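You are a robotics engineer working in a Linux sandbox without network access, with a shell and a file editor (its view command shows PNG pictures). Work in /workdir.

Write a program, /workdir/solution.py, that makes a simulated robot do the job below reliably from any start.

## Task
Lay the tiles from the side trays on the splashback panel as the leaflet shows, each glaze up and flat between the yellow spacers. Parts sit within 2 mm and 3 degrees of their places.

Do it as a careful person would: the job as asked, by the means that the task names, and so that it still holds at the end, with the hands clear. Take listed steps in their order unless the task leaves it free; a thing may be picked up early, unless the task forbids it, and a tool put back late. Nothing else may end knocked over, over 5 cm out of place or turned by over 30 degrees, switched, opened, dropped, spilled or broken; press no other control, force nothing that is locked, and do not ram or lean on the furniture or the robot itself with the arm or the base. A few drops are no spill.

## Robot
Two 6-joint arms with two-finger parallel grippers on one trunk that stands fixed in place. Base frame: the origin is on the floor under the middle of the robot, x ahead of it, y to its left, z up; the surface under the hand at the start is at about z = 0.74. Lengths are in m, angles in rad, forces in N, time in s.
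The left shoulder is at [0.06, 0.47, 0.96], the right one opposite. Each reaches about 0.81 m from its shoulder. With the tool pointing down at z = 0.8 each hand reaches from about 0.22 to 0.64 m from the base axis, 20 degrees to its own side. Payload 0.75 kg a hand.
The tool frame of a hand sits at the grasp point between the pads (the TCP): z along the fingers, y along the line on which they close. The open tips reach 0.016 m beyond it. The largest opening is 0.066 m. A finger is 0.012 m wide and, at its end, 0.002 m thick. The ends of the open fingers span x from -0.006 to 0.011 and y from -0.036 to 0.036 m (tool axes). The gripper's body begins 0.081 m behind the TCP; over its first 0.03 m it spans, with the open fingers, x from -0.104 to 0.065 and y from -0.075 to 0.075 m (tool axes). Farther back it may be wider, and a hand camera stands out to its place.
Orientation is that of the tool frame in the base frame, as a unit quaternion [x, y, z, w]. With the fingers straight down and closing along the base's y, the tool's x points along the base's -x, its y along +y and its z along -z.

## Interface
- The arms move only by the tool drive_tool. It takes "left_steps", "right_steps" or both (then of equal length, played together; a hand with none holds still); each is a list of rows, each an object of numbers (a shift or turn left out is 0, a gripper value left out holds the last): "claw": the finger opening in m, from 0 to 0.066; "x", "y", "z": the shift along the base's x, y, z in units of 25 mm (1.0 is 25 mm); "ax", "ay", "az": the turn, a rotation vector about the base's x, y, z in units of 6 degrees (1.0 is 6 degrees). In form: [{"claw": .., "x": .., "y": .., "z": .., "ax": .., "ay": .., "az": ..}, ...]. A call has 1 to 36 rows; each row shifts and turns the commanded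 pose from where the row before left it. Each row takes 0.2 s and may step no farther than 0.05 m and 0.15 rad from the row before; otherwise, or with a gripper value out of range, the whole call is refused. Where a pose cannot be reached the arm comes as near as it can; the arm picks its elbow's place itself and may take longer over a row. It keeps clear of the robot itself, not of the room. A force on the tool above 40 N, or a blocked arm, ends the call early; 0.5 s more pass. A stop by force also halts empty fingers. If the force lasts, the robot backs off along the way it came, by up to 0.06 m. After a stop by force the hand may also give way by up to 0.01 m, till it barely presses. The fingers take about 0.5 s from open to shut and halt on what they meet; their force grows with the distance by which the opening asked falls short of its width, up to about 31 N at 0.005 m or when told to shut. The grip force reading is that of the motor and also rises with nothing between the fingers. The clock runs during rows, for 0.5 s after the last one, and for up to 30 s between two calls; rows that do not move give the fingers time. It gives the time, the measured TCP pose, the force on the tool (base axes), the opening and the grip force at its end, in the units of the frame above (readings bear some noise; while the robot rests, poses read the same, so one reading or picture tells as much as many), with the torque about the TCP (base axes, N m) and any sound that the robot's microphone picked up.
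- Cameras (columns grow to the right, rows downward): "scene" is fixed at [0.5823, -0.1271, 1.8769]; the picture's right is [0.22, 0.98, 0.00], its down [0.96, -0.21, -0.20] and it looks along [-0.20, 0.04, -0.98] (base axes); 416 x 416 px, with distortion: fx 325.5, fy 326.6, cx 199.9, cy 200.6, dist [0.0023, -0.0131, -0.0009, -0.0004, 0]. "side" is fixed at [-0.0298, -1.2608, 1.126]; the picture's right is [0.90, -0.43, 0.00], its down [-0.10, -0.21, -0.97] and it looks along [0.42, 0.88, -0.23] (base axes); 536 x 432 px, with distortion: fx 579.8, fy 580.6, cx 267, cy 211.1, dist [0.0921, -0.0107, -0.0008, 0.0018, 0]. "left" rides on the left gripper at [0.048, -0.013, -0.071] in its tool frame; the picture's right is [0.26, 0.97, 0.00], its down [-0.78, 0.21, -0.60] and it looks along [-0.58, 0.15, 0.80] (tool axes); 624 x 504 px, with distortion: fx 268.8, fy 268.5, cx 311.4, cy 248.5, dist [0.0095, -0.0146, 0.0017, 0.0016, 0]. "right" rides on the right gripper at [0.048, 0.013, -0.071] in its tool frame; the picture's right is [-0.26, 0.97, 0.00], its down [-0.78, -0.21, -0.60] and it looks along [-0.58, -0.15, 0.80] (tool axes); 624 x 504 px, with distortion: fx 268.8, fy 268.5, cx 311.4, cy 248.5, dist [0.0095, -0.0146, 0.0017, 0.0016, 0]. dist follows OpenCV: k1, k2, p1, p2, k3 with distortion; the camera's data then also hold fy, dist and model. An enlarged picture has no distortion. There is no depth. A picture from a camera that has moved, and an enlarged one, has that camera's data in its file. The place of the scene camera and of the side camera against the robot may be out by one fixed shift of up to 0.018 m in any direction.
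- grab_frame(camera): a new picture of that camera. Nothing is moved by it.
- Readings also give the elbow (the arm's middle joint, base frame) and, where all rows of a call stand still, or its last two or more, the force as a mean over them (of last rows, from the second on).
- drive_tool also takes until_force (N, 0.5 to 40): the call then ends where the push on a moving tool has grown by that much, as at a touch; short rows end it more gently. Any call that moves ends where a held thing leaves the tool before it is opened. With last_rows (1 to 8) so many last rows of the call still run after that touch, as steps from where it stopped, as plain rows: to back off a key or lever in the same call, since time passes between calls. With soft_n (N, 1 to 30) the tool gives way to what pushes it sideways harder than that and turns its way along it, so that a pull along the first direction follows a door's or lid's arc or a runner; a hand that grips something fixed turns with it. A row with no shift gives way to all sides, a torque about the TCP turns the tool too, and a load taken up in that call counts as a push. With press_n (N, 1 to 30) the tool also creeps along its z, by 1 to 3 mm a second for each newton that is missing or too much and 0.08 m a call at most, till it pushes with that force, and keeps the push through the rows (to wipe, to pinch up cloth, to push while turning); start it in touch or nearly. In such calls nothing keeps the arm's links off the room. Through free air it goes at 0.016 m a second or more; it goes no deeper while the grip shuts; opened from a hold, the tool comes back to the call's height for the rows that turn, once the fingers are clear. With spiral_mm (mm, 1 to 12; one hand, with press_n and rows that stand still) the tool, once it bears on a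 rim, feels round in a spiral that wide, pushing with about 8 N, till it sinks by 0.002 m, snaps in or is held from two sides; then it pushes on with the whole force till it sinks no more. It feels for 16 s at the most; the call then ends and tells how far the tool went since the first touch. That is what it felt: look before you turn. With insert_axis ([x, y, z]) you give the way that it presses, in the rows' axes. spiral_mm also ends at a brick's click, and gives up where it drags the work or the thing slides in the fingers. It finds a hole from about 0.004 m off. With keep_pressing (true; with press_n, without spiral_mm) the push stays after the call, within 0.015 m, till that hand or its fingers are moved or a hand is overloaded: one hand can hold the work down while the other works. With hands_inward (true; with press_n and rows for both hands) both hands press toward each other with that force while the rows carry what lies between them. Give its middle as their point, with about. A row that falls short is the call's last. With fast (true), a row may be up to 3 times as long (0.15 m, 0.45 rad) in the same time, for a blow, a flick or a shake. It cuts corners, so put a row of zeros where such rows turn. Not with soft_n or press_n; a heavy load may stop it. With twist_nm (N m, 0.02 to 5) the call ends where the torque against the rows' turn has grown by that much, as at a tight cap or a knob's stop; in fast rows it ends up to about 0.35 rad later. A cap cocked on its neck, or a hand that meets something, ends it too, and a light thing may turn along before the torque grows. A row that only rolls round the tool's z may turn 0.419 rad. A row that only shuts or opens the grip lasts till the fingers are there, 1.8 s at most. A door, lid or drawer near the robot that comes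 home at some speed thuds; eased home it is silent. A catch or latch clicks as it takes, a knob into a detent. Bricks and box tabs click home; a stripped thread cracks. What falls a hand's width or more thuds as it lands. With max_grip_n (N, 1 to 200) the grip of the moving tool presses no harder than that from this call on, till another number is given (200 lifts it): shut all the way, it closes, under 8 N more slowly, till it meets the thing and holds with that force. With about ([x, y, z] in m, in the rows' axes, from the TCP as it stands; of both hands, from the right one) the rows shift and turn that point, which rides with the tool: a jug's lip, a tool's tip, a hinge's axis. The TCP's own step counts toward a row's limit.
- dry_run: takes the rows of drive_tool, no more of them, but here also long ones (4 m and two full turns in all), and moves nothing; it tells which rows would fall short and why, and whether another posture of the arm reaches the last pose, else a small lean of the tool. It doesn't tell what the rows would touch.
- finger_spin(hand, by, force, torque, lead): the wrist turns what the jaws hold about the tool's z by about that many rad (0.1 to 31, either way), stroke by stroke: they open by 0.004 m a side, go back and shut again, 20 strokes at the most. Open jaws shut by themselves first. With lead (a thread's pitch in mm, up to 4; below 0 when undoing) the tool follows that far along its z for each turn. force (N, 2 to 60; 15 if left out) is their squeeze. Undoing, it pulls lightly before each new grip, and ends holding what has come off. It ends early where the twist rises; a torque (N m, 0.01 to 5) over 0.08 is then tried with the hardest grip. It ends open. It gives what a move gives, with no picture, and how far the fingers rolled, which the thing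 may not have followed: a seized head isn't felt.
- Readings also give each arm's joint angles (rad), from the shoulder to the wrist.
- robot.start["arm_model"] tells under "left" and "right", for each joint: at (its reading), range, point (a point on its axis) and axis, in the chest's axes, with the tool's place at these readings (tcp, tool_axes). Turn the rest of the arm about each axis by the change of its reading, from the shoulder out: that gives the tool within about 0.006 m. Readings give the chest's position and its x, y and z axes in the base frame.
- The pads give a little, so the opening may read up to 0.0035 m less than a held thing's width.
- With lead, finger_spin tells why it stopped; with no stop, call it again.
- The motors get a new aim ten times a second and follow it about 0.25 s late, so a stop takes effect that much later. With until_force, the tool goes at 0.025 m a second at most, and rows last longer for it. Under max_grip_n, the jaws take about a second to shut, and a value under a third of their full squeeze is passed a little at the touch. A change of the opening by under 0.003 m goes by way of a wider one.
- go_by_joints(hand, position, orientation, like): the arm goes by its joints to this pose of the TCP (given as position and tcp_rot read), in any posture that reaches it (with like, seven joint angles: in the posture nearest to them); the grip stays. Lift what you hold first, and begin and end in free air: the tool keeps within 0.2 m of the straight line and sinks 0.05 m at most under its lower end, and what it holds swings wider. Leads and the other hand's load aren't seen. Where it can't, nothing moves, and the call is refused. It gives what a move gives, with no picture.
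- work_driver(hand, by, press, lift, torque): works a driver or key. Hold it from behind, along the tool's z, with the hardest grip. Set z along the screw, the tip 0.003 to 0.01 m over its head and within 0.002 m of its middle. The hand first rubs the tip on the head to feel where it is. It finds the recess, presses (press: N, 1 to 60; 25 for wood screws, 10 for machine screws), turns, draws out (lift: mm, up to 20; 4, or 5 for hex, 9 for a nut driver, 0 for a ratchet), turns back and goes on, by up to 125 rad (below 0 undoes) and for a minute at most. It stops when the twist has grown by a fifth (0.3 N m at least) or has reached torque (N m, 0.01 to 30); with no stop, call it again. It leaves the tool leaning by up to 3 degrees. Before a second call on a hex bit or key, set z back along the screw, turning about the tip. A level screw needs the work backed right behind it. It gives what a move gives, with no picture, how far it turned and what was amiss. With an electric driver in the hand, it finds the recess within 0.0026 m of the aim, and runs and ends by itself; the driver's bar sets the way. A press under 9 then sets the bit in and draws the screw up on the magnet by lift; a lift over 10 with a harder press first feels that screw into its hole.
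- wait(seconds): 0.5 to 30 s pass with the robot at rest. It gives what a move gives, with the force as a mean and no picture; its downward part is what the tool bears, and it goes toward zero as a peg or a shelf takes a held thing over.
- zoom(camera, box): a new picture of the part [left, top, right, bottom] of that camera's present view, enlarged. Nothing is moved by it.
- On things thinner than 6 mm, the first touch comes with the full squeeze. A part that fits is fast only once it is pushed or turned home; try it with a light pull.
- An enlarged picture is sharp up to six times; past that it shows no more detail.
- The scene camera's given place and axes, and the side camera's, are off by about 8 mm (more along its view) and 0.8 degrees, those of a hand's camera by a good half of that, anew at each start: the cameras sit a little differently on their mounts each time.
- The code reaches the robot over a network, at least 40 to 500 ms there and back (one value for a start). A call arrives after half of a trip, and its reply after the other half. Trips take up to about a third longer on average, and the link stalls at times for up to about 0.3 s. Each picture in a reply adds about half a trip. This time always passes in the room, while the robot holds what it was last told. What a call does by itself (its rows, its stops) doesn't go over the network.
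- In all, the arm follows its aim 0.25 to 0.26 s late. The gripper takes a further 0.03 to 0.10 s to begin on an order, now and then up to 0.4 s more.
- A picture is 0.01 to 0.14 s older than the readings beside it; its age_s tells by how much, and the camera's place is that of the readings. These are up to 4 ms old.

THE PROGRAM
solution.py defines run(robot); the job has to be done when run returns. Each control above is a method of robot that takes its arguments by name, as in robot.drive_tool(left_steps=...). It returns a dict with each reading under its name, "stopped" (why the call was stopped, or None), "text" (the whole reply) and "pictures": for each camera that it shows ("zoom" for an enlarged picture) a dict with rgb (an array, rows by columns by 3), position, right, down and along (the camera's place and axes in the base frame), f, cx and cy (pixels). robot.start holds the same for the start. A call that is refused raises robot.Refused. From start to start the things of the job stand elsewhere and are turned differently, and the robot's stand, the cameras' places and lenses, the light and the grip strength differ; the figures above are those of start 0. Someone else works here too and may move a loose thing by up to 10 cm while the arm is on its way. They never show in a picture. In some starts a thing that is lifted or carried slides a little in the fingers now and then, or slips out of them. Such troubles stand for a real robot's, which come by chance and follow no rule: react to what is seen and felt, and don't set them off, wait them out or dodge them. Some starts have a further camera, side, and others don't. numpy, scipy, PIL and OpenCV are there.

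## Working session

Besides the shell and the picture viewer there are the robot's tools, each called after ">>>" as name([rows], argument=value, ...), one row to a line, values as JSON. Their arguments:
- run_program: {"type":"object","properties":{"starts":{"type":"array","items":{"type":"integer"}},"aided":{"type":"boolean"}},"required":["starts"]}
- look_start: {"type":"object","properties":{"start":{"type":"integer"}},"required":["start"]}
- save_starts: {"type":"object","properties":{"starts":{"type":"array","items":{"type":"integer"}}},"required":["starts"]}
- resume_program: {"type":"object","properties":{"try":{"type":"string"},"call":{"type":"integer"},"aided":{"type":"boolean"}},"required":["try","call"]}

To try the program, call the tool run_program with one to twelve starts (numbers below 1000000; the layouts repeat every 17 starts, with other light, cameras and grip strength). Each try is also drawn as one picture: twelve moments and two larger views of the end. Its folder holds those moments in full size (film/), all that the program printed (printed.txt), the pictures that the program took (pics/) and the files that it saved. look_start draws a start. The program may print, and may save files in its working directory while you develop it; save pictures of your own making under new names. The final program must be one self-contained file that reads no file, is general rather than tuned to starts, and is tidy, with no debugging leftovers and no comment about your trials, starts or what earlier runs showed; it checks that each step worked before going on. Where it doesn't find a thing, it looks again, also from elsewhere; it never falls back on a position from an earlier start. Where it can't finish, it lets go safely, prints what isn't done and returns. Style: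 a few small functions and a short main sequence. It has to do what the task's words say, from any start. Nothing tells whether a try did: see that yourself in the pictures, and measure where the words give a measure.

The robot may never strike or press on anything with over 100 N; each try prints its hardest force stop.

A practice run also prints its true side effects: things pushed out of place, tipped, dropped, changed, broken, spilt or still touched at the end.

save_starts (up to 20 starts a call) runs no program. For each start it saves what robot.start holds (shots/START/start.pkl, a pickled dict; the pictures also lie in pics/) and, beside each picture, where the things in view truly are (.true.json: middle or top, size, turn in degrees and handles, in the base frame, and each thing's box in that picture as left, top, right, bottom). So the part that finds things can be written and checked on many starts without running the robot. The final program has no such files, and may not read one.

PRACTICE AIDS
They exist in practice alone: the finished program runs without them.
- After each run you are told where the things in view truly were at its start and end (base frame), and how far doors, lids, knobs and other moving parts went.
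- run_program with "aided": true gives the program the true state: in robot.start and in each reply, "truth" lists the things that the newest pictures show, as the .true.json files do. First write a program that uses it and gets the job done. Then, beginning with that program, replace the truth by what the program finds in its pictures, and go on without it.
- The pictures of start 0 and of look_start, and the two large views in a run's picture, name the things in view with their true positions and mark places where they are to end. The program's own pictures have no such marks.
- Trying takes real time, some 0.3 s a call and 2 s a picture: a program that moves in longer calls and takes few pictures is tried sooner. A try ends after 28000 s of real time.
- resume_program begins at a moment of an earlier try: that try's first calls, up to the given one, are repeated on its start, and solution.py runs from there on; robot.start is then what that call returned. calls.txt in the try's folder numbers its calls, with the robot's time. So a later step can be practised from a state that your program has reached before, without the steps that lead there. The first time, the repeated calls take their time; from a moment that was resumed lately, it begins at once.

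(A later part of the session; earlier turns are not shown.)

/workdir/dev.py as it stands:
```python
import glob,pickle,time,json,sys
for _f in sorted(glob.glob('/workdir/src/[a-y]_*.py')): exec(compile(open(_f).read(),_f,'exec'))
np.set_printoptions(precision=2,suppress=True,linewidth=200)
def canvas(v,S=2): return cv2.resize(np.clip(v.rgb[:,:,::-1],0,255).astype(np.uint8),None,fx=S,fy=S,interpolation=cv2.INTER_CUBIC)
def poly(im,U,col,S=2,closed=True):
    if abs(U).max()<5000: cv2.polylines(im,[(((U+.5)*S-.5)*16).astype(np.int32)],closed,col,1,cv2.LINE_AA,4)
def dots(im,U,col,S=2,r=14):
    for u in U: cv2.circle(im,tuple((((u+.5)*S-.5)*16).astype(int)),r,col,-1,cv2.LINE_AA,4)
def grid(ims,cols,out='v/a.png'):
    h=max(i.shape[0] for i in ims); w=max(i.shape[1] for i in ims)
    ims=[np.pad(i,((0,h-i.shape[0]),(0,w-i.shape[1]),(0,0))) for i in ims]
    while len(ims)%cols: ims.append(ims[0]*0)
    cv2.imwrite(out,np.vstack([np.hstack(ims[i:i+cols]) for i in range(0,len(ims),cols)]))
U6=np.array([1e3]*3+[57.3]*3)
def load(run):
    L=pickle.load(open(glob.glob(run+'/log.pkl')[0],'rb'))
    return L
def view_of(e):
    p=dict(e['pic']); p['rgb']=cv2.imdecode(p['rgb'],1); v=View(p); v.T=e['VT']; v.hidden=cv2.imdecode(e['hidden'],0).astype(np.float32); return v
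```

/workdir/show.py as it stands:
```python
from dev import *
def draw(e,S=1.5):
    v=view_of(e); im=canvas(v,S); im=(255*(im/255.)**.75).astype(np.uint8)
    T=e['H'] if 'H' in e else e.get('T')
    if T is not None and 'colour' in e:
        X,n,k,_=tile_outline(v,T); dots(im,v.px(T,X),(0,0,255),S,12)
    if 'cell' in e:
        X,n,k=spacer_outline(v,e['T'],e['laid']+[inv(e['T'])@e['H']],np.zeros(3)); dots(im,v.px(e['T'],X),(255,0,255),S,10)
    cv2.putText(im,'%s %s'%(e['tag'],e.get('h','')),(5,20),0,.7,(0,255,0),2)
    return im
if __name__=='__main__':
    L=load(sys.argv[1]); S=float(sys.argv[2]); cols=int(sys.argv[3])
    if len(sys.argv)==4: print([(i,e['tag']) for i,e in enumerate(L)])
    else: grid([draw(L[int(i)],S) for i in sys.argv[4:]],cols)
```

```bash
cd /workdir && cat src/h_job.py
```

```text
# ---------------------------------------------------------------- handling

OPEN, LOOSE, SHUT = 0.058, 0.0508, 0.040
BISCUIT = np.array([1, 0.94, 0.74])
# What a tray's rim or the panel's edge may hide of a tile behind it, as another tile in that tile's frame.
SCREEN = pose((-2 * HALF, 0, 8 * MM))
# How far a tile may be expected off its pose: in a firm grip, sliding in the grip, and between the spacers.
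FIRM = np.array([0.15 * MM] * 3 + [0.2 * DEG] * 3)
SLIDING = np.array([4 * MM, 0.2 * MM, 3 * MM, 0.6 * DEG, 6 * DEG, 0.4 * DEG])
SEATED = np.array([0.7 * MM] * 3 + [0.4 * DEG, 0.4 * DEG, 0.6 * DEG])


def corner_misses(place, T):
    """How far the lower corners of a tile at T lie from those of a tile at the place, in the place's axes."""
    return apply(inv(place) @ T, ring(HALF, 0)) - ring(HALF, 0)


def sight_panel(site, arm, view, near, others=()):
    """Finds the spacers and joints around a point of the panel, corrects the arm by them and returns the panel seen."""
    guess, laid = inv(view.T) @ site.panel, site.laid_poses()
    fitted = fit_panel(view, guess, laid, others, near)
    if fitted[1] < 0.85:
        starts = [guess @ pose((x, y, 0)) for x, y in itertools.product((0, -6 * MM, 6 * MM), repeat=2)]
        starts.append(match_spacers(view, guess, laid + list(others), near, 0.02))
        fitted = max((fit_panel(view, start, laid, others, near) for start in starts), key=lambda f: f[1])
    T, share = fitted
    view.note = "panel %.2f %s" % (share, getattr(view, "shares", 0))  #DBG
    if share < 0.65:
        rec("nopanel", view, PT=T, guess=inv(view.T) @ site.panel, tiles=laid + list(others), near=near); say(view.note)  #DBG
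        raise Trouble("the spacers were not seen")
    arm.learn(site.panel, T)
    return T


def side_colour(view, T):
    """A tile's colour from the near rim of its glaze, where no lamp is mirrored, against the biscuit below it."""
    side = np.linspace([-HALF, -0.6 * HALF, 0], [-HALF, 0.6 * HALF, 0], 30)
    rim, body = (np.median(sample(view.rgb, view.px(T, side + [0, 0, z * MM])), 0) + 1 for z in (8.1, 4.5))
    view.note2 = rim.round(), body.round(), glaze_of(view, T).round()  #DBG
    red, green, blue = rim / body * BISCUIT
    if blue < 0.84 * red and 0.75 < red < 1.25:
        return BARE
    return "blue" if blue - (red + green) / 2 > 0.22 else "white" if green > 1.03 else "black"


def make_out(site, arm, tile, place, grip):
    """Looks at a tile from one side after the other till it shows clearly; returns the picture and its pose in it."""
    for turn in (0, 1, -1):
        side = place @ flat(0, 0, 0, turn * np.pi / 2)
        lookout = raised(hover_over(side, grip), 0.01 + 0.015 * (tile.unclear % 3))
        if turn and (abs(yaw_of(side)) > 2.3 or arm.room(lookout) < 0):
            continue
        arm.travel(lookout, OPEN)
        view = arm.look(None)
        others = [inv(view.T) @ T for T in site.obstacles(tile) if apart(T, place) > 0.04]
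        T, share = hunt_tile(view, inv(view.T) @ side, others, (12 * DEG, 26 * DEG, 42 * DEG), tile.face_down)
        rec("examine", view, T0=inv(view.T) @ side, T=T, colour=tile.colour); say(" examine %d %.2f" % (turn, share), twist(inv(side) @ view.T @ T) * U6)  #DBG
        if share > max(0.86 - 0.08 * tile.unclear, 0.72):
            return view, T
    tile.unclear += 1
    raise Trouble("a stray tile was not made out")


def examine(site, arm, tile, place, grip):
    """Looks how a stray tile lies; one that has come to lie in a cell of its colour counts as laid."""
    view, T = make_out(site, arm, tile, place, grip)
    if site.over_panel(place[:3, 3]):
        near = apply(inv(site.panel), place[:3, 3])
        view.T = site.panel @ inv(sight_panel(site, arm, view, near, [inv(site.panel) @ view.T @ T]))
    tile.place, tile.examined = view.T @ T, True
    say("  on panel", twist(inv(site.panel) @ tile.place) * U6)  #DBG
    cell = site.cell_under(tile.shown)
    if cell in site.open_cells() and tile.colour == site.colours[cell]:
        from_the_front = raised(site.panel @ cell_pose(cell) @ grip, 0.03)
        if arm.room(from_the_front) > 0:
            arm.travel(from_the_front)
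        if is_seated(site, arm, cell):
            site.enter(tile, cell)


def spot_tile(site, arm, tile, place, grip):
    """Goes above the tile, finds it and corrects the arm by it."""
    arm.travel(hover_over(place, grip), OPEN)
    view = arm.look(None)
    guess = inv(view.T) @ place
    T, share = hunt_tile(view, guess, (), (), tile.face_down)
    if share < 0.8 and tile.stray:
        screened, better = hunt_tile(view, guess, [guess @ SCREEN], (), tile.face_down)
        say(" screened %.2f %.2f" % (share, better))  #DBG
        T, share = (screened, better) if better > 0.88 else (T, share)
    off, unknown = twist(inv(guess) @ T), min(norm(q - arm.q) for q, _ in arm.fixes)
    rec("spot", view, T0=guess, T=T, colour=0); say(" spot %.2f" % share, off * U6, "%.2f" % unknown)  #DBG
    moved = norm(off[:2]) > (10 + 15 * unknown) * MM and not site.fresh
    if share < 0.7 or moved or norm(off[3:]) > 10 * DEG:
        raise Trouble("a tile is not where it was")
    arm.learn(place, T)
    site.fresh = False


def sight_tile(site, arm, tile, place):
    """Finds the tile between the fingers and corrects the arm by it; returns the picture and the tile's pose in it."""
    view = arm.look()
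    neighbours = [inv(place) @ T for T in site.obstacles(tile) if 0.04 < apart(T, place) < 0.1]
    guess = inv(view.T) @ place
    T, share = fit_tile(view, guess, neighbours, spread(2, 1.2), 18, tile.face_down)
    for screens, sigma, reach in ([], spread(4, 4), 40), ([SCREEN], spread(3, 1.2), 28):
        if share < 0.75:
            other, better = fit_tile(view, guess, neighbours + screens, sigma, reach, tile.face_down)
            say(" wide %d %.2f %.2f" % (len(screens), share, better), twist(inv(guess) @ other) * U6)  #DBG
            if better > 0.88 and norm(twist(inv(guess) @ other)[3:]) < 7 * DEG:
                T, share = other, better
    rec("pick", view, T0=inv(view.T) @ place, T=T, colour=tile.colour); say(" pick %.2f" % share, twist(inv(view.T @ T) @ place) * U6, side_colour(view, T), *view.note2, arm.reading[arm.name + "_force"])  #DBG
    if share < 0.65:
        raise Trouble("a tile was lost from sight")
    arm.learn(place, T)
    return view, T


def approach(site, arm, tile, place, grip):
    """Brings the open fingers just above a tile; tells whether its colour has only now been seen from near."""
    tile.examined = False
    spot_tile(site, arm, tile, place, grip)
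    arm.settle(raised(place @ grip, 0.011))
    view, T = sight_tile(site, arm, tile, place)
    tile.examined = tile.stray
    if tile.known > FROM_AFAR or tile.stray or side_colour(view, T) == BARE:
        return False
    tile.colour, tile.known = side_colour(view, T), FROM_NEAR
    return True


def reach_down(site, arm, tile, place, grip):
    """Brings the open fingers down beside a tile and returns the tool's pose as seen, in the tile's frame.

    Where a finger stays on top of something next to the tile, a pinch moves the tile away from that.
    """
    aside = sidestep(site, tile, place, grip)
    goal = pose((0, aside, 0)) @ grip
    if aside: say("ASIDE %.1f" % (aside * 1e3), crowding(site, tile, place, grip))  #DBG
    for leeway in (1.5 * MM, 2 * MM, 2.5 * MM):
        arm.settle(place @ goal, 4)
        reached = inv(arm.mount @ sight_tile(site, arm, tile, place)[1])
        if aside: say("  reached", (reached - goal)[:3, 3] * 1e3)  #DBG
        if apart(reached, goal) < 2.5 * MM and abs(reached[2, 3] - goal[2, 3]) < leeway:
            return reached
        if arm.blocked():
            break
    for claw in (SHUT, OPEN) if aside else ():
        arm.grip(claw)
    raise Trouble("the fingers did not get down beside a tile")


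def pick(site, arm, tile, place, grip):
    """Grips the tile under the fingers by the top of two sides, and lifts it."""
    taken = twist(inv(grip) @ reach_down(site, arm, tile, place, grip)) * [1, 0, 1, 0, 1, 0]
    arm.tile, arm.held = tile, inv(grip @ untwist(taken) @ arm.mount)
    arm.grip(SHUT)
    if not arm.holds():
        arm.grip(OPEN)
        raise Trouble("the fingers did not close on a tile")
    arm.lift(carry_rise(place))
    view = arm.look()
    arm.held = held_tile(arm, view, FIRM * [2, 3, 2, 3, 2, 3])
    tile.colour, tile.known, tile.failed = side_colour(view, arm.held), IN_HAND, []


def held_tile(arm, view, sigma=FIRM):
    """The pose of the held tile in the camera's frame: as before, unless the picture shows that it slid."""
    if not arm.holds():
        raise Trouble("a tile slipped out of the fingers")
    T, share = fit_tile(view, arm.held, (), sigma, 6, arm.tile.face_down)
    slid, better = fit_tile(view, arm.held, (), SLIDING, 45, arm.tile.face_down) if share < 0.9 else (T, 0)
    in_place = share > 0.6 if arm.tile.face_down else border_shows(view, T)
    if better > max(share + 0.15, 0.9 if in_place else 0):
        T, share = slid, better
    rec("held", view, T0=arm.held, T=T, colour=0); say("  held %.2f %.2f" % (share, better), twist(inv(arm.held) @ T) * U6, "depth %.1f" % (grip_depth(inv(arm.mount @ T)) * 1e3), arm.width)  #DBG
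    if share < 0.4 and not in_place:
        raise Trouble("the held tile was not seen")
    return T


def set_down(site, arm):
    """Leaves the held tile on the table."""
    tile, spot = arm.tile, site.free_spot(arm.tile)
    goal = spot @ inv(arm.mount @ arm.held)
    arm.travel(raised(goal, carry_rise(spot)))
    arm.settle(raised(goal, -2 * MM), rise=0.015)
    arm.grip(OPEN)
    tile.place = tile.shown = spot
    tile.stray, tile.examined, tile.steep = True, True, False
    arm.lift(0.05)


def turn_over(site, arm):
    """Lets the held tile tip over onto the table, and looks where it has come to lie."""
    goal = site.turning_pose(arm.tile, arm.side) @ inv(arm.mount @ arm.held)
    arm.lift(0.025)
    arm.travel(raised(goal, 0.04))
    arm.settle(goal, rise=0.015)
    rec("turn", arm.look(None)); say(" turn", twist(inv(goal) @ arm.true_pose()) * U6, arm.q, arm.reading[arm.name + "_force"])  #DBG
    arm.grip(OPEN)
    site.loose.remove(arm.tile)
    arm.lift(0.05)
    arm.park()
    site.survey()


def stroke(site, arm, tile):
    """Strokes with the shut fingers across the upper edge of a steep tile to lay it down, or pushes another aside."""
    way = tile.shown if tile.steep and not tile.examined else way_out(site, arm, tile)
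    tips = apply(way, np.linspace([-0.045, 0, 0], [0.02 * tile.steep, 0, 0], 9))
    tips[:, 2] = max(BED_Z + THICK if way is tile.shown else tile.place[2, 3] + 6 * MM,
                     (RIM_Z + 5 * MM) * (site.elbow_room(tile, tips).min() < 5 * MM),
                     (BED_Z + THICK + 6 * MM) * site.over_panel(tips, 0.01).any())
    tile.strokes, tile.examined = tile.strokes + 1, False
    outward = np.arctan2(*(tips[0] - arm.shoulder)[1::-1])
    for lean in (10, 0, -12, 25, 40, 50):
        path = [pose(X, tool_turn(outward, lean * DEG)) @ pose((0, 0, -TIP_Z)) for X in tips]
        if all(fits(site, arm, T, 9 * MM) for T in path):
            arm.travel(raised(path[0], 0.03), 4 * MM)
            arm.settle(path[0], 2)
            rec("tip", arm.look(None)); say("STROKE", arm.name, lean, tips[0] * 1e3, (tips[-1] - tips[0]) * 1e3, (arm.true_pose() - path[0])[:3, 3] * 1e3, arm.reading[arm.name + "_force"])  #DBG
            arm.follow(path)
            rec("tip", arm.look(None)); say(" stroked", (arm.true_pose() - path[-1])[:3, 3] * 1e3, arm.reading[arm.name + "_force"])  #DBG
            return


def is_seated(site, arm, cell):
    """Looks whether a tile lies flat in the cell: its edges have to fit that about as well as any tilted pose."""
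    view, C = arm.look(), cell_pose(cell)
    panel = sight_panel(site, arm, view, C[:3, 3], [C])
    neighbours = [inv(C) @ T for T in site.laid_poses()]
    T, share = fit_tile(view, panel @ C, neighbours, SEATED, 10)
    tilted_share = fit_tile(view, panel @ C, neighbours, spread(3, 4))[1]
    rec("laid", view, T=panel, H=T, colour=0, cell=cell, laid=site.laid_poses()); say(" laid %.2f %.2f" % (share, tilted_share), view.note, twist(inv(panel @ C) @ T) * U6, side_colour(view, T))  #DBG
    return share > max(0.7, tilted_share - 0.15) and abs(corner_misses(panel @ C, T)).max() < 1.6 * MM


def sight_held(site, arm, cell, place):
    """How far the held tile's lower corners are seen to be beside and above a place over the cell."""
    view = arm.look()
    now = held_tile(arm, view)
    if norm(twist(inv(arm.held) @ now) / FIRM) > 4:
        arm.held = now
    panel = sight_panel(site, arm, view, cell_pose(cell)[:3, 3], [inv(site.panel) @ view.T @ now])
    misses = corner_misses(panel @ place, now) @ place[:3, :3].T
    LOG.pop(); rec("lay", view, T=panel, H=now, colour=0, cell=cell, laid=site.laid_poses()); say(" lay z %.1f roll %.0f" % (place[2, 3] * 1e3, place[2, 1] / DEG), view.note, twist(inv(panel @ place) @ now) * U6, "aside %.2f above %.1f" % (abs(misses[:, :2]).max() * 1e3, misses[:, 2].max() * 1e3), arm.reading[arm.name + "_force"], "%.3f" % arm.q[1])  #DBG
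    return abs(misses[:, :2]).max(), misses[:, 2].max()


def lower_into(site, arm, cell):
    """Lowers the held tile step by step, till it is seen to be between the spacers."""
    C, roll = cell_pose(cell), 0.0
    for step in range(12):
        grip = inv(arm.mount @ arm.held)
        low = max(grip_depth(grip) - 1.8 * MM, 2.5 * MM)
        needed = least_roll(site, arm, raised(site.panel @ C, low), grip, 12 * DEG, 4 * MM if step < 3 else 0)
        if needed is None or low > 6 * MM:
            raise Trouble("a tile cannot be laid as it is held")
        roll = max(roll, needed, key=abs)
        place = tipped(raised(C, (CARRY_Z - BED_Z, 0.012, low)[min(step, 2)]), roll)
        if step == 0:
            arm.travel(site.panel @ place @ grip)
        else:
            arm.settle(site.panel @ place @ grip, min(step, 2))
        aside, above = sight_held(site, arm, cell, place)
        if step > 1 and (aside < 0.8 * MM and above < 3 * MM or aside < 1.1 * MM and low + above < 4.2 * MM):
            return
    raise Trouble("a tile did not go between the spacers")


def lay(site, arm, cell):
    lower_into(site, arm, cell)
    arm.grip(LOOSE)
    arm.lift(0.025)
    if not is_seated(site, arm, cell):
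        raise Trouble("a tile does not lie flat")
    site.enter(arm.tile, cell)


# ---------------------------------------------------------------- the job

def check_camera(site, arm):
    """Finds how the hand's camera sits, with the bare table behind the fingers."""
    front = site.free_spot()[0, 3]
    for dx, y, z in ((-0.08, 0.1, 0.83), (-0.06, 0.16, 0.86), (-0.1, 0.02, 0.82)):
        with contextlib.suppress(Trouble):
            arm.travel(pose((max(front + dx, 0.27), y * arm.side, z), tool_turn(0, 0)))
            return arm.calibrate()
    raise Trouble("the fingers of the %s hand were not seen" % arm.name)


def take_bearings(site, arm):
    """Finds where the hand really is by the whole pattern of the spacers, while no new tile covers them."""
    for row, column, height in ((0, 3 + arm.side, 0.10), (-1, 3 + 2 * arm.side, 0.08), (1, 3 + arm.side, 0.09)):
        with contextlib.suppress(Trouble):
            arm.travel(site.panel @ cell_pose((row, column)) @ pose((0, 0, height), tool_turn(0, 28 * DEG)))
            view, near = arm.look(None), cell_pose((1, column))[:3, 3]
            view.T = site.panel @ inv(match_spacers(view, inv(view.T) @ site.panel, site.laid_poses(), near, 0.061))
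            sight_panel(site, arm, view, near)
            say("first fix", arm.name, view.note, arm.errors * 1e3)  #DBG
            arm.bearings = list(arm.recent)
            return arm.park()
    raise Trouble("the %s hand's camera did not find the panel" % arm.name)


def search_closely(site, arm, colour):
    """Looks over the table with the hand's camera for a tile that the scene camera does not show."""
    for x, y in ((0.42, 0.48), (0.54, 0.48), (0.66, 0.48), (0.66, 0.31), (0.53, 0.31), (0.4, 0.3), (0.35, 0.1)):
        middle = flat(x, y * arm.side, TRAY_Z)
        arm.travel(middle @ pose((-0.1, 0, 0.17), tool_turn(0, 22 * DEG)), OPEN)
        for _, place, _ in site.squares(arm.look(None), middle, 0.15):
            say("  close", twist(place)[:2] * 1e3, "%.0f" % min(apart(place, other) * 1e3 for other in site.obstacles()))  #DBG
            if all(apart(place, other) > 0.045 for other in site.obstacles()):
                site.loose.append(Tile(place, colour, stray=True))
    arm.park()


def leaflet(site):
    """The cells and their colours in the leaflet's order (white row, band, white row), each row from the middle out."""
    blue_first = site.shown.get((1, 6)) == "blue" != site.shown.get((1, 7))
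    band = ["blue", "black"] if blue_first else ["black", "blue"]
    columns = sorted(range(6), key=lambda column: abs((site.panel @ cell_pose((2, column)))[1, 3]))
    return {(row, column): band[column % 2] if row == 1 else "white" for row in (2, 1, 0) for column in columns}


def bring_tile(site, arms, cell):
    """One move toward filling a cell."""
    arm, tile, place, grip, direct = next_move(site, arms, cell, site.colours[cell])
    wanted = BARE if tile.face_down else site.colours[cell]
    say("MOVE", cell, wanted, arm.name, "direct" if direct else "stage", twist(place)[[0, 1, 5]] * [1e3, 1e3, 57.3], "NOGRIP" if grip is None else "lean %.0f back %.0f" % (np.arccos(-grip[2, 2]) / DEG, apply(grip, [0.004, 0, TIP_Z])[0] * -1e3), "t", max(a.reading["clock"] for a in arms))  #DBG
    for other in arms:
        if other is not arm:
            other.park()
    if grip is None or tile.stuck:
        stroke(site, arm, tile)
        return look_again(site, arms, site.colours[cell])
    if tile.stray and not tile.examined:
        return examine(site, arm, tile, place, grip)
    tile.failed.append(yaw_of(place))
    if approach(site, arm, tile, place, grip) and tile.colour != wanted and not site.over_panel(place[:3, 3], 0.01):
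        tile.failed = []
        return arm.lift(0.03)
    pick(site, arm, tile, place, grip)
    if not direct or tile.colour != wanted:
        set_down(site, arm)
    elif tile.face_down:
        turn_over(site, arm)
    else:
        lay(site, arm, cell)


def clear_hands(site, arms):
    """Empties the hands and takes them out of the way."""
    for arm, _ in itertools.product(arms, range(3)):
        with contextlib.suppress(Trouble):
            if not arm.parked:
                arm.lift(0.02)
            if arm.holds():
                set_down(site, arm)
            arm.park()


def look_again(site, arms, colour):
    """Finds the tiles anew: with the scene camera and, if that shows none for this colour, with those of the hands."""
    clear_hands(site, arms)
    site.survey()
    for arm in () if any(tile.unclear != 2 for tile in site.tiles_for(colour)) else arms:
        with contextlib.suppress(Trouble):
            search_closely(site, arm, colour)


def fill(site, arms, cell):
    """Brings a tile into the cell, trying again where a step fails."""
    failures = 0
    for _ in range(16):
        if cell in site.laid or failures > 6:
            return
        try:
            bring_tile(site, arms, cell)
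        except Trouble as trouble:  #DBG
            say("TROUBLE", trouble, max(a.reading["clock"] for a in arms))  #DBG
#REL        except Trouble:
            failures, site.patience = failures + 1, site.patience - 1
            if site.patience < 0:
                raise
            look_again(site, arms, site.colours[cell])
            for arm in arms if failures % 3 == 0 else ():
                arm.forget()


def lay_all(site, arms):
    """Fills the cells in their order, and goes over them again while the scene camera shows an open one."""
    for _ in range(3):
        for cell in site.open_cells():
            fill(site, arms, cell)
        clear_hands(site, arms)
        site.survey()
        if site.loose:
            site.laid -= set(site.colours) - set(site.shown)
        if not site.open_cells():
            return


def run(robot):
    site, arms = Site(robot), [Arm(robot, "right"), Arm(robot, "left")]
    try:
        clear_hands(site, arms)
        site.locate_panel()
        say("panel", twist(site.panel) * U6)  #DBG
        for arm in arms:
            check_camera(site, arm)
            take_bearings(site, arm)
        site.survey()
        site.colours = leaflet(site)
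        lay_all(site, arms)
    except (Trouble, robot.Refused) as trouble:
        clear_hands(site, arms)
        print("Not done: %d tiles are not laid, as %s." % (40 - len(site.laid), trouble))
    for cell in site.open_cells():
        print("Not done: the %s tile of row %d, column %d." % (site.colours[cell], *cell))
    print("laid", len(site.laid) - 22); rec("end", site.overview(apply(site.panel, [.08, .16, 0]), .2)); dump()  #DBG
```

```bash
cd /workdir && sed -n 85,170p runs/043_start134/notes.txt | cut -c1-260
```

```text
  held 0.54 0.56 [-0.01  0.09 -0.09  0.04  0.07  0.04] depth 5.9 0.0472
  held 0.50 0.50 [ 1.59 -0.03 -0.37 -0.07  0.71  0.01] depth 5.7 0.0472
 lay z 28.0 roll 0 panel 0.75 [  0.98   0.5  135.  ] [ 3.27  0.13  0.13 -0.63  0.95  0.12] aside 3.33 above 0.8 [0.3, -0.1, 3.4] 1.054
  held 0.63 0.63 [-0.02 -0.01  0.    0.   -0.06 -0.01] depth 5.7 0.0472
 lay z 12.0 roll 0 panel 0.82 [  0.57   0.67 134.  ] [-0.08 -1.49  1.6  -0.38 -0.18 -0.14] aside 1.55 above 1.8 [-5.6, 5.9, 3.9] 1.078
  held 0.46 0.47 [-0.02 -0.02 -0.    0.02 -0.04 -0.01] depth 5.7 0.0472
 lay z 3.9 roll 0 panel 0.87 [  0.98   0.76 105.  ] [ 0.6   0.52  0.06  0.26 -0.07  0.18] aside 0.68 above 0.2 [-7.2, 7.5, 5.3] 1.100
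 laid 0.67 0.67 panel 0.78 [  1.     0.55 113.  ] [ 0.58  0.43 -0.06  0.02  0.15 -0.08] white
TROUBLE a tile does not lie flat 434.4
survey 15 whi*0.358,0.003(0.78 1.16 1.00) whi*0.544,0.082(0.74 0.99 0.98) whi*0.507,-0.263(0.70 1.11 0.99) unshown []
MOVE (2, 4) white left direct [543.95  82.27   0.  ] lean 22 back 0 t 446.4
 examine 0 0.76 [ 5.79 -1.12 -0.63 -0.26  1.35 -1.09]
 examine -1 0.79 [ 9.06  0.11 -1.75  1.64 -8.28  0.56]
TROUBLE a stray tile was not made out 470.5
survey 15 whi*0.358,0.003(0.78 1.16 1.00) whi*0.544,0.082(0.74 1.00 0.98) whi*0.507,-0.263(0.70 1.11 0.99) unshown []
MOVE (2, 4) white left stage [543.95  82.27   0.  ] lean 38 back -0 t 483.3
 examine 0 0.87 [-9.22 -2.93  9.19  0.31  1.78 -1.73]
  on panel [119.87 229.38   9.11  -0.09   2.08  -0.43]
 laid 0.66 0.66 panel 0.80 [  1.    0.6 111. ] [ 0.55  0.42 -0.06  0.04  0.18 -0.09] white
MOVE (2, 4) white left stage [534.48  78.7   -1.68] lean 34 back -0 t 504.8
 screened 0.73 1.00
 spot 1.00 [ 0.94 -0.21 -0.19  0.09 -1.4   0.45] 0.28
 wide 0 0.61 0.60 [ 0.93  0.74 -2.86  0.42 -0.79  0.26]
 wide 1 0.61 1.00 [ 0.88  0.74 -2.82  0.32 -0.71  0.23]
 pick 1.00 [-0.85 -0.72  2.84 -0.32  0.71 -0.23] bare [63. 41. 26.] [62. 47. 29.] [202. 159. 134.] [-1.2, 0.8, 5.5]
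 wide 0 0.58 0.56 [-3.2   1.15  1.42 -0.1   0.98 -0.03]
 wide 1 0.58 1.00 [-0.51  0.31 -1.36  0.04 -0.08  0.1 ]
 pick 1.00 [ 0.52 -0.31  1.36 -0.04  0.08 -0.1 ] white [60. 40. 24.] [48. 36. 23.] [195. 152. 127.] [-2.9, 3.6, 4.7]
TROUBLE the fingers did not close on a tile 522.8
survey 15 whi*0.357,0.003(0.78 1.20 1.02) whi*0.534,0.079(0.74 1.00 0.98) whi*0.507,-0.263(0.70 1.11 0.99) unshown []
MOVE (2, 4) white left stage [534.48  78.7  -91.68] lean 38 back -0 t 533.1
 spot 0.83 [ 0.52 11.73 -5.76  3.34  2.22  1.51] 3.03
 wide 0 0.48 0.69 [-2.1   1.38 -3.29  0.13 -1.    0.43]
 wide 1 0.48 0.99 [-1.81  1.4  -3.3   0.1  -0.59  0.36]
 pick 0.99 [ 1.84 -1.41  3.28 -0.1   0.59 -0.36] white [155. 117.  95.] [74. 49. 32.] [248. 195. 164.] [2.4, -1.5, 3.5]
 wide 0 0.65 0.62 [-4.84  0.44 -0.9   0.26 -0.4   0.2 ]
 wide 1 0.65 1.00 [ 1.87 -0.44 -3.62  0.21 -0.53  0.21]
 pick 1.00 [-1.83  0.46  3.63 -0.21  0.53 -0.21] white [112.  85.  68.] [84. 56. 38.] [253. 200. 169.] [-9.9, 6.6, 7.3]
 wide 0 0.72 0.65 [-6.24  0.84  1.89  0.14  0.21  0.  ]
 wide 1 0.72 1.00 [ 0.15 -0.05 -0.89  0.1  -0.2   0.02]
 pick 1.00 [-0.15  0.05  0.89 -0.1   0.2  -0.02] white [109.  84.  67.] [80. 54. 36.] [242. 190. 160.] [-16.1, 12.0, 12.8]
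 wide 0 0.73 0.73 [ 0.87  0.33 -0.36  0.02  0.49  0.06]
 wide 1 0.73 1.00 [-0.02  0.33 -0.24 -0.02 -0.19  0.07]
 pick 1.00 [ 0.02 -0.33  0.24  0.02  0.19 -0.07] white [101.  78.  61.] [77. 51. 34.] [230. 181. 152.] [-12.0, 8.4, 13.1]
TROUBLE the fingers did not get down beside a tile 584.1
survey 15 whi*0.358,0.003(0.78 1.16 1.01) whi*0.534,0.079(0.74 1.00 0.99) whi*0.507,-0.263(0.70 1.11 0.99) unshown []
MOVE (2, 4) white left stage [534.48  78.7   -1.68] lean 38 back -0 t 595.2
STROKE left 10 [489.5   80.02 777.  ] [44.98 -1.32  0.  ] [-1.23  1.8  -1.08] [-1.9, 2.4, 4.4]
 stroked [-2.41 -0.22 -4.19] [-19.8, 16.2, 1.9]
survey 15 whi*0.358,0.003(0.78 1.16 1.01) whi*0.544,0.082(0.74 1.00 0.99) whi*0.507,-0.263(0.70 1.11 0.99) unshown []
MOVE (2, 4) white left stage [543.95  82.27   0.  ] lean 38 back -0 t 630.2
 examine 0 0.82 [-11.5   -3.05  11.32   0.17  -0.42  -1.68]
  on panel [118.77 229.18   8.87  -0.21  -1.09  -0.21]
 laid 0.68 0.67 panel 0.80 [  1.    0.6 116. ] [ 0.7   0.45 -0.01  0.03  0.11 -0.11] white
MOVE (2, 4) white left stage [533.38  78.53  -1.46] lean 34 back -0 t 651.5
 screened 0.70 1.00
 spot 1.00 [ 0.02 -0.24 -0.4   0.35  0.57  0.25] 0.17
 wide 0 0.59 0.59 [ 0.88  0.6  -3.11  0.27  0.4   0.29]
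 wide 1 0.59 1.00 [ 0.65  0.6  -3.11  0.18  0.04  0.21]
 pick 1.00 [-0.66 -0.59  3.11 -0.18 -0.04 -0.21] bare [56. 36. 23.] [61. 46. 27.] [186. 147. 124.] [-4.7, 5.4, 5.2]
 wide 0 0.53 0.61 [ 3.47 -0.18 -0.51 -0.43  3.36 -0.85]
 wide 1 0.53 1.00 [-0.67 -0.3  -0.87 -0.09  0.49 -0.14]
 pick 1.00 [ 0.66  0.3   0.87  0.09 -0.49  0.14] white [61. 40. 25.] [48. 35. 22.] [200. 156. 131.] [-2.6, 1.8, 4.9]
TROUBLE the fingers did not close on a tile 669.5
survey 15 whi*0.358,0.003(0.78 1.16 1.01) whi*0.533,0.079(0.74 1.00 0.99) whi*0.507,-0.263(0.70 1.11 0.99) unshown []
MOVE (2, 4) white left stage [533.38  78.53 -91.46] lean 38 back -0 t 679.8
 screened 0.72 1.00
 spot 1.00 [-3.58 11.29 -7.11 -0.31 -1.15  0.45] 3.06
 pick 0.76 [ 0.36  1.26  2.73 -0.54  0.78  0.32] black [64. 44. 29.] [108.  83.  63.] [236. 186. 157.] [-7.4, 3.7, 3.7]
 wide 0 0.67 0.56 [ 3.33 -0.48 -1.71  0.69  2.42  1.14]
 wide 1 0.67 0.90 [ 1.19 -0.42 -1.67  0.24  0.08 -0.03]
 pick 0.90 [-1.2   0.42  1.67 -0.24 -0.08  0.03] black [78. 52. 32.] [130.  97.  74.] [254. 213. 180.] [-13.9, 8.2, 10.0]
 wide 0 0.44 0.58 [ 2.46  0.16 -0.24  0.6   2.54  1.12]
 wide 1 0.44 0.91 [-0.06  0.24 -0.12  0.19 -0.03 -0.02]
 pick 0.91 [ 0.06 -0.24  0.12 -0.19  0.03  0.02] black [77. 51. 32.] [123.  94.  71.] [253. 200. 169.] [-18.6, 11.5, 13.5]
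 wide 0 0.62 0.61 [ 2.54 -0.21 -0.37  0.38  2.53  1.04]
 wide 1 0.62 0.92 [-0.11 -0.11 -0.24  0.08 -0.17  0.09]
 pick 0.92 [ 0.11  0.11  0.24 -0.08  0.17 -0.09] black [81. 54. 35.] [132. 102.  77.] [255. 218. 185.] [-17.1, 10.8, 13.9]
TROUBLE the fingers did not get down beside a tile 730.9
survey 15 whi*0.358,0.003(0.78 1.16 1.01) whi*0.533,0.079(0.74 1.00 0.99) whi*0.507,-0.263(0.70 1.11 0.99) unshown []
MOVE (2, 0) white right direct [ 507. -263.   -6.] lean 18 back 1 t 742.0
 examine 0 1.00 [11.03 -0.52  0.32  0.84 -0.27  0.08]
  on panel [ 110.78 -114.27  -16.68    0.82   -0.3    -4.67]
MOVE (2, 0) white right direct [ 517.92 -264.67   -5.92] lean 18 back 1 t 756.9
 spot 1.00 [ 0.1  -0.6   0.01  0.08  0.08 -0.07] 1.06
 pick 1.00 [0.43 0.32 0.21 0.3  0.53 0.  ] white [71. 78. 76.] [53. 50. 43.] [145. 154. 151.] [0.5, 0.9, 4.4]
```

```bash
cd /workdir && sed -n 1,84p runs/043_start134/notes.txt | cut -c1-220; cat ix.py sh2.py; ls runs/043_start134 | head
```

```text
panel [ 409.65 -148.02  761.      0.      0.     -1.25]
first fix right panel 1.00 [  1.   1. 283.] [ 4.92 10.01 -8.43  8.58 36.68 61.32 -0.5  13.86 -0.33]
first fix left panel 0.77 [  0.99   0.53 192.  ] [ 20.8   -3.43  20.84 -22.62  27.77   1.71   1.94  14.47   2.16]
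survey 18 whi(0.71 1.06 0.99) whi(0.70 1.04 0.99) whi(0.68 1.05 0.99) blu(0.66 0.73 2.00) whi(0.65 1.13 0.99) whi(0.64 1.00 0.98) whi(0.64 1.03 0.99) whi(0.64 1.01 0.98) whi(0.64 1.04 0.98) whi(0.63 1.01 0.98) whi(0.61 1
MOVE (2, 2) white right direct [ 718.5 -287.    -6. ] lean 38 back -0 t 71.7
 spot 1.00 [9.51 5.81 1.52 0.6  0.09 2.58] 0.95
 pick 1.00 [ 0.37 -0.75  1.06  0.2  -0.01  0.18] white [53. 57. 56.] [40. 39. 33.] [165. 175. 171.] [-11.0, -4.4, 5.1]
 pick 0.99 [ 0.25  0.03 -0.    0.17 -0.21  0.25] white [49. 53. 52.] [37. 35. 29.] [164. 176. 171.] [-16.7, -5.0, 5.6]
  held 1.00 0.00 [-0.09 -0.05 -0.06 -0.06 -0.06 -0.21] depth 5.0 0.0472
TROUBLE stopped in row 10 (right hand): the held thing left the tool; the commanded pose is now the measured one 105.9
survey 18 whi*0.599,-0.099(0.44 0.98 0.98) unshown [(3, 1), (3, 0)]
MOVE (2, 2) white right direct [598.61 -99.45   0.  ] lean 38 back -0 t 116.2
 examine 0 0.72 [-7.34 25.27  0.96  0.55  0.21 -0.72]
 examine 1 0.85 [-7.72  5.72 19.96  1.63 -5.59 -0.23]
TROUBLE a stray tile was not made out 141.2
survey 18 whi*0.599,-0.099(0.44 0.98 0.98) unshown [(3, 1), (3, 0)]
MOVE (2, 2) white right stage [598.61 -99.45   0.  ] lean 34 back -0 t 154.2
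 examine 0 0.98 [-1.21 -0.67  9.53  0.05 -0.86 -3.03]
  on panel [186.38  51.5    8.86  -0.45  -0.73  -2.25]
MOVE (2, 2) white right stage [ 597.11 -100.58   -3.5 ] lean 30 back -0 t 170.5
 spot 0.98 [-0.59 -0.53  0.51  0.43  0.46  0.12] 0.17
 pick 0.93 [ 0.58 -0.29  0.36 -0.06 -0.31 -0.04] white [81. 86. 79.] [62. 58. 47.] [156. 166. 159.] [-4.6, -3.1, 4.2]
 pick 0.95 [ 0.55 -0.3   0.01  0.17 -0.18  0.16] white [77. 82. 76.] [56. 54. 43.] [154. 163. 159.] [-0.3, 0.3, 4.2]
  held 0.99 0.00 [ 0.15 -0.13  0.13 -0.05  0.28 -0.15] depth 4.1 0.0472
MOVE (2, 2) white right direct [ 712.5 -356.    -3. ] lean 38 back -0 t 197.7
 spot 1.00 [ 4.12  1.19 -0.05  0.47  0.49  0.61] 0.53
 pick 1.00 [-0.08 -0.04  0.75  0.21 -0.01  0.22] white [54. 59. 57.] [41. 39. 32.] [178. 189. 185.] [-12.1, -3.7, 5.4]
 pick 1.00 [ 0.17  0.1   0.07  0.28 -0.06  0.19] white [46. 51. 49.] [35. 32. 27.] [170. 181. 176.] [-10.3, -3.1, 5.0]
  held 0.99 0.00 [-0.01 -0.05  0.01 -0.12 -0.12 -0.13] depth 5.9 0.0472
  held 0.99 0.00 [-0.01 -0.01 -0.06  0.02  0.03 -0.  ] depth 5.8 0.0472
 lay z 28.0 roll 0 panel 0.96 [  1.     0.93 196.  ] [ 2.73 -0.75 -0.95 -0.59  0.33 -0.31] aside 2.86 above -0.6 [-4.6, -6.3, 3.0] 1.187
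  held 0.99 0.00 [-0.02  0.01 -0.04 -0.   -0.01 -0.  ] depth 5.9 0.0472
 lay z 12.0 roll 0 panel 0.97 [  0.99   0.96 195.  ] [ 1.19  1.34  3.14  0.53 -0.24  0.01] aside 1.35 above 3.5 [1.2, 0.4, 4.0] 1.195
  held 0.88 0.88 [-0.03 -0.03 -0.01 -0.02 -0.02  0.01] depth 5.9 0.0472
 lay z 4.1 roll 0 panel 0.96 [  0.99   0.93 141.  ] [-0.29 -0.78 -1.16 -0.2   0.01  0.02] aside 0.78 above -1.1 [-7.8, -9.7, 5.2] 1.216
 laid 0.99 1.00 panel 0.97 [  1.     0.95 180.  ] [-0.14 -0.21  0.02 -0.09  0.12  0.28] white
MOVE (2, 3) white right direct [ 648. -278.   -6.] lean 42 back -0 t 238.3
 spot 1.00 [3.57 0.26 0.51 0.67 0.54 1.81] 0.93
 pick 1.00 [-0.39 -0.9   0.75  0.37  0.19 -0.06] white [56. 60. 58.] [41. 39. 33.] [189. 201. 197.] [-6.3, -1.8, 4.6]
 pick 1.00 [-0.12  0.3   0.1   0.12 -0.04  0.19] white [51. 56. 54.] [37. 35. 30.] [184. 195. 191.] [-8.2, -3.4, 6.9]
  held 1.00 0.00 [-0.01 -0.    0.01 -0.06 -0.03 -0.17] depth 4.3 0.0472
  held 0.98 0.00 [ 0.01 -0.02 -0.03  0.    0.02  0.01] depth 4.3 0.0472
 lay z 29.7 roll 4 panel 0.96 [  0.97   0.94 178.  ] [ 4.23 -0.65 -3.23 -0.63  0.31 -0.42] aside 4.41 above -2.9 [-11.7, -15.0, 4.9] 1.338
  held 0.97 0.00 [-0.01  0.02 -0.01  0.02 -0.01 -0.04] depth 4.3 0.0472
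 lay z 13.7 roll 4 panel 0.94 [  0.95   0.92 176.  ] [ 1.41  1.64  1.49  0.4  -0.22 -0.1 ] aside 1.60 above 1.9 [-1.5, -2.5, 4.2] 1.334
  held 0.80 0.78 [-0.02 -0.05  0.02 -0.01 -0.03 -0.  ] depth 4.4 0.0472
 lay z 4.2 roll 4 panel 0.99 [  1.     0.99 108.  ] [-0.42 -0.6  -1.11 -0.51  0.19  0.12] aside 0.59 above -0.9 [-11.4, -18.1, 4.9] 1.354
 laid 1.00 1.00 panel 0.97 [  1.     0.95 154.  ] [ 0.02  0.45  0.05 -0.05  0.17  0.  ] white
MOVE (2, 1) white right direct [ 639.5 -349.    -6. ] lean 18 back 1 t 270.7
 spot 1.00 [ 5.   -1.06 -0.93  0.36  0.28 -0.48] 0.55
 pick 1.00 [-0.42 -0.13  0.68  0.37  0.49  0.24] white [78. 84. 82.] [57. 54. 46.] [147. 156. 153.] [0.8, -0.7, 3.8]
 pick 1.00 [-0.19 -0.25 -0.19  0.16 -0.02  0.01] white [73. 80. 77.] [55. 54. 45.] [135. 143. 139.] [-4.1, -1.6, 4.3]
  held 0.98 0.00 [-0.01 -0.    0.05 -0.14  0.08  0.03] depth 4.4 0.0472
  held 0.96 0.00 [-0.01 -0.02 -0.   -0.    0.02  0.01] depth 4.4 0.0472
 lay z 28.0 roll 0 panel 0.90 [  1.    0.8 149. ] [ 0.24  0.77  0.53 -0.03  0.08 -0.05] aside 0.79 above 0.6 [-3.0, -3.1, 3.3] 1.157
  held 0.87 0.89 [-0.03  0.07  0.03 -0.04 -0.01 -0.  ] depth 4.4 0.0472
 lay z 12.0 roll 0 panel 0.97 [  1.     0.93 120.  ] [ 0.76 -0.26  1.33 -0.07 -0.09 -0.22] aside 0.85 above 1.4 [2.6, 1.6, 3.9] 1.178
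  held 0.99 0.00 [-0.03 -0.05  0.02 -0.01  0.02  0.  ] depth 4.4 0.0472
 lay z 2.6 roll 0 panel 1.00 [ 1.  1. 95.] [-0.38 -0.61 -0.15 -0.17  0.1  -0.05] aside 0.64 above -0.0 [-8.3, -7.7, 3.4] 1.192
 laid 0.93 0.93 panel 0.94 [  1.     0.89 136.  ] [ 0.26 -0.58  0.02  0.02 -0.13  0.05] white
MOVE (2, 4) white right stage [ 633.  -420.5   -6. ] lean 18 back 1 t 302.9
 spot 1.00 [ 4.72 -0.33 -0.52  0.51  0.27  0.17] 0.34
 pick 1.00 [-0.24 -0.77  0.51  0.55  0.39  0.08] white [76. 83. 81.] [58. 56. 47.] [133. 141. 137.] [-2.7, -0.6, 4.6]
 pick 1.00 [-0.08 -0.09 -0.18  0.13 -0.01  0.13] white [79. 85. 83.] [60. 56. 49.] [133. 143. 137.] [-4.3, -1.8, 3.9]
  held 1.00 0.00 [ 0.03 -0.1   0.15 -0.16  0.01  0.07] depth 4.9 0.0472
TROUBLE stopped in row 9 (right hand): the held thing left the tool; the commanded pose is now the measured one 323.2
survey 14 whi*0.358,0.003(0.78 1.16 0.99) whi*0.504,-0.237(0.61 1.14 0.98) unshown []
MOVE (2, 4) white right stage [ 504.  -237.5   -6. ] lean 18 back 1 t 332.9
 examine 0 1.00 [ 0.07 -4.14  8.79 -8.71 -0.39  0.45]
  on panel [ 96.01 -91.54  -8.21  -8.72  -0.03  -4.3 ]
MOVE (2, 4) white right stage [ 503.64 -241.62   84.28] lean 18 back 1 t 349.1
 spot 1.00 [ 2.48  4.15 -0.01  0.78 -0.64  0.39] 1.54
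 pick 1.00 [-0.29 -0.89 -0.68  0.13 -0.21  0.  ] white [114. 122. 118.] [85. 80. 66.] [176. 188. 184.] [-2.8, -0.7, 3.6]
 pick 0.99 [-0.09 -0.29 -0.11  0.05 -0.24  0.06] white [118. 126. 121.] [90. 85. 71.] [177. 190. 184.] [-2.6, -1.2, 5.2]
  held 1.00 0.00 [ 0.07  0.02  0.08  0.02 -0.1  -0.01] depth 5.3 0.0472
MOVE (2, 4) white left direct [356.13 -80.     0.  ] lean 38 back 7 t 382.0
 screened 0.74 1.00
 spot 1.00 [ 6.   -4.17 -0.36  0.38 -1.14 -0.55] 1.06
 wide 0 0.71 0.71 [ 1.67  0.61 -0.52  0.34  0.77  0.08]
 wide 1 0.71 1.00 [ 0.82  0.62 -0.42  0.24  0.07  0.01]
 pick 1.00 [-0.82 -0.62  0.42 -0.24 -0.07 -0.01] white [62. 52. 39.] [47. 33. 20.] [254. 221. 187.] [-3.7, 10.8, 3.6]
 wide 0 0.74 0.74 [ 0.86  0.26 -0.25  0.13  0.93  0.01]
 wide 1 0.74 1.00 [-0.22  0.26 -0.21  0.13  0.06  0.04]
 pick 1.00 [ 0.22 -0.26  0.21 -0.13 -0.06 -0.04] white [55. 44. 33.] [42. 29. 17.] [254. 201. 171.] [-5.9, 23.9, 6.2]
from dev import *
L=load(sys.argv[1]); print([(i,e['tag']) for i,e in enumerate(L) if e['tag'] in sys.argv[2:]])
from show import *
# usage: sh2.py scale cols run:idx ...
S=float(sys.argv[1]); ims=[]; cache={}
for a in sys.argv[3:]:
    r,i=a.split(':'); r='runs/'+r.replace('_','_start')
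    if r not in cache: cache[r]=load(r)
    e=cache[r][int(i)]
    if e['tag']=='nopanel':
        v=view_of(e); im=canvas(v,S); im=(255*(im/255.)**.75).astype(np.uint8)
        for T,c in ((e['guess'],(0,255,0)),(e['PT'],(255,0,255))):
            X,n,k=spacer_outline(v,T,e['tiles'],np.zeros(3)); dots(im,v.px(T,X),c,S,10)
    else: im=draw(e,S)
    ims.append(im)
grid(ims,int(sys.argv[2]))
calls.txt
film
film.png
lags.pkl
log.pkl
notes.txt
pics
printed.txt
solution.py
```

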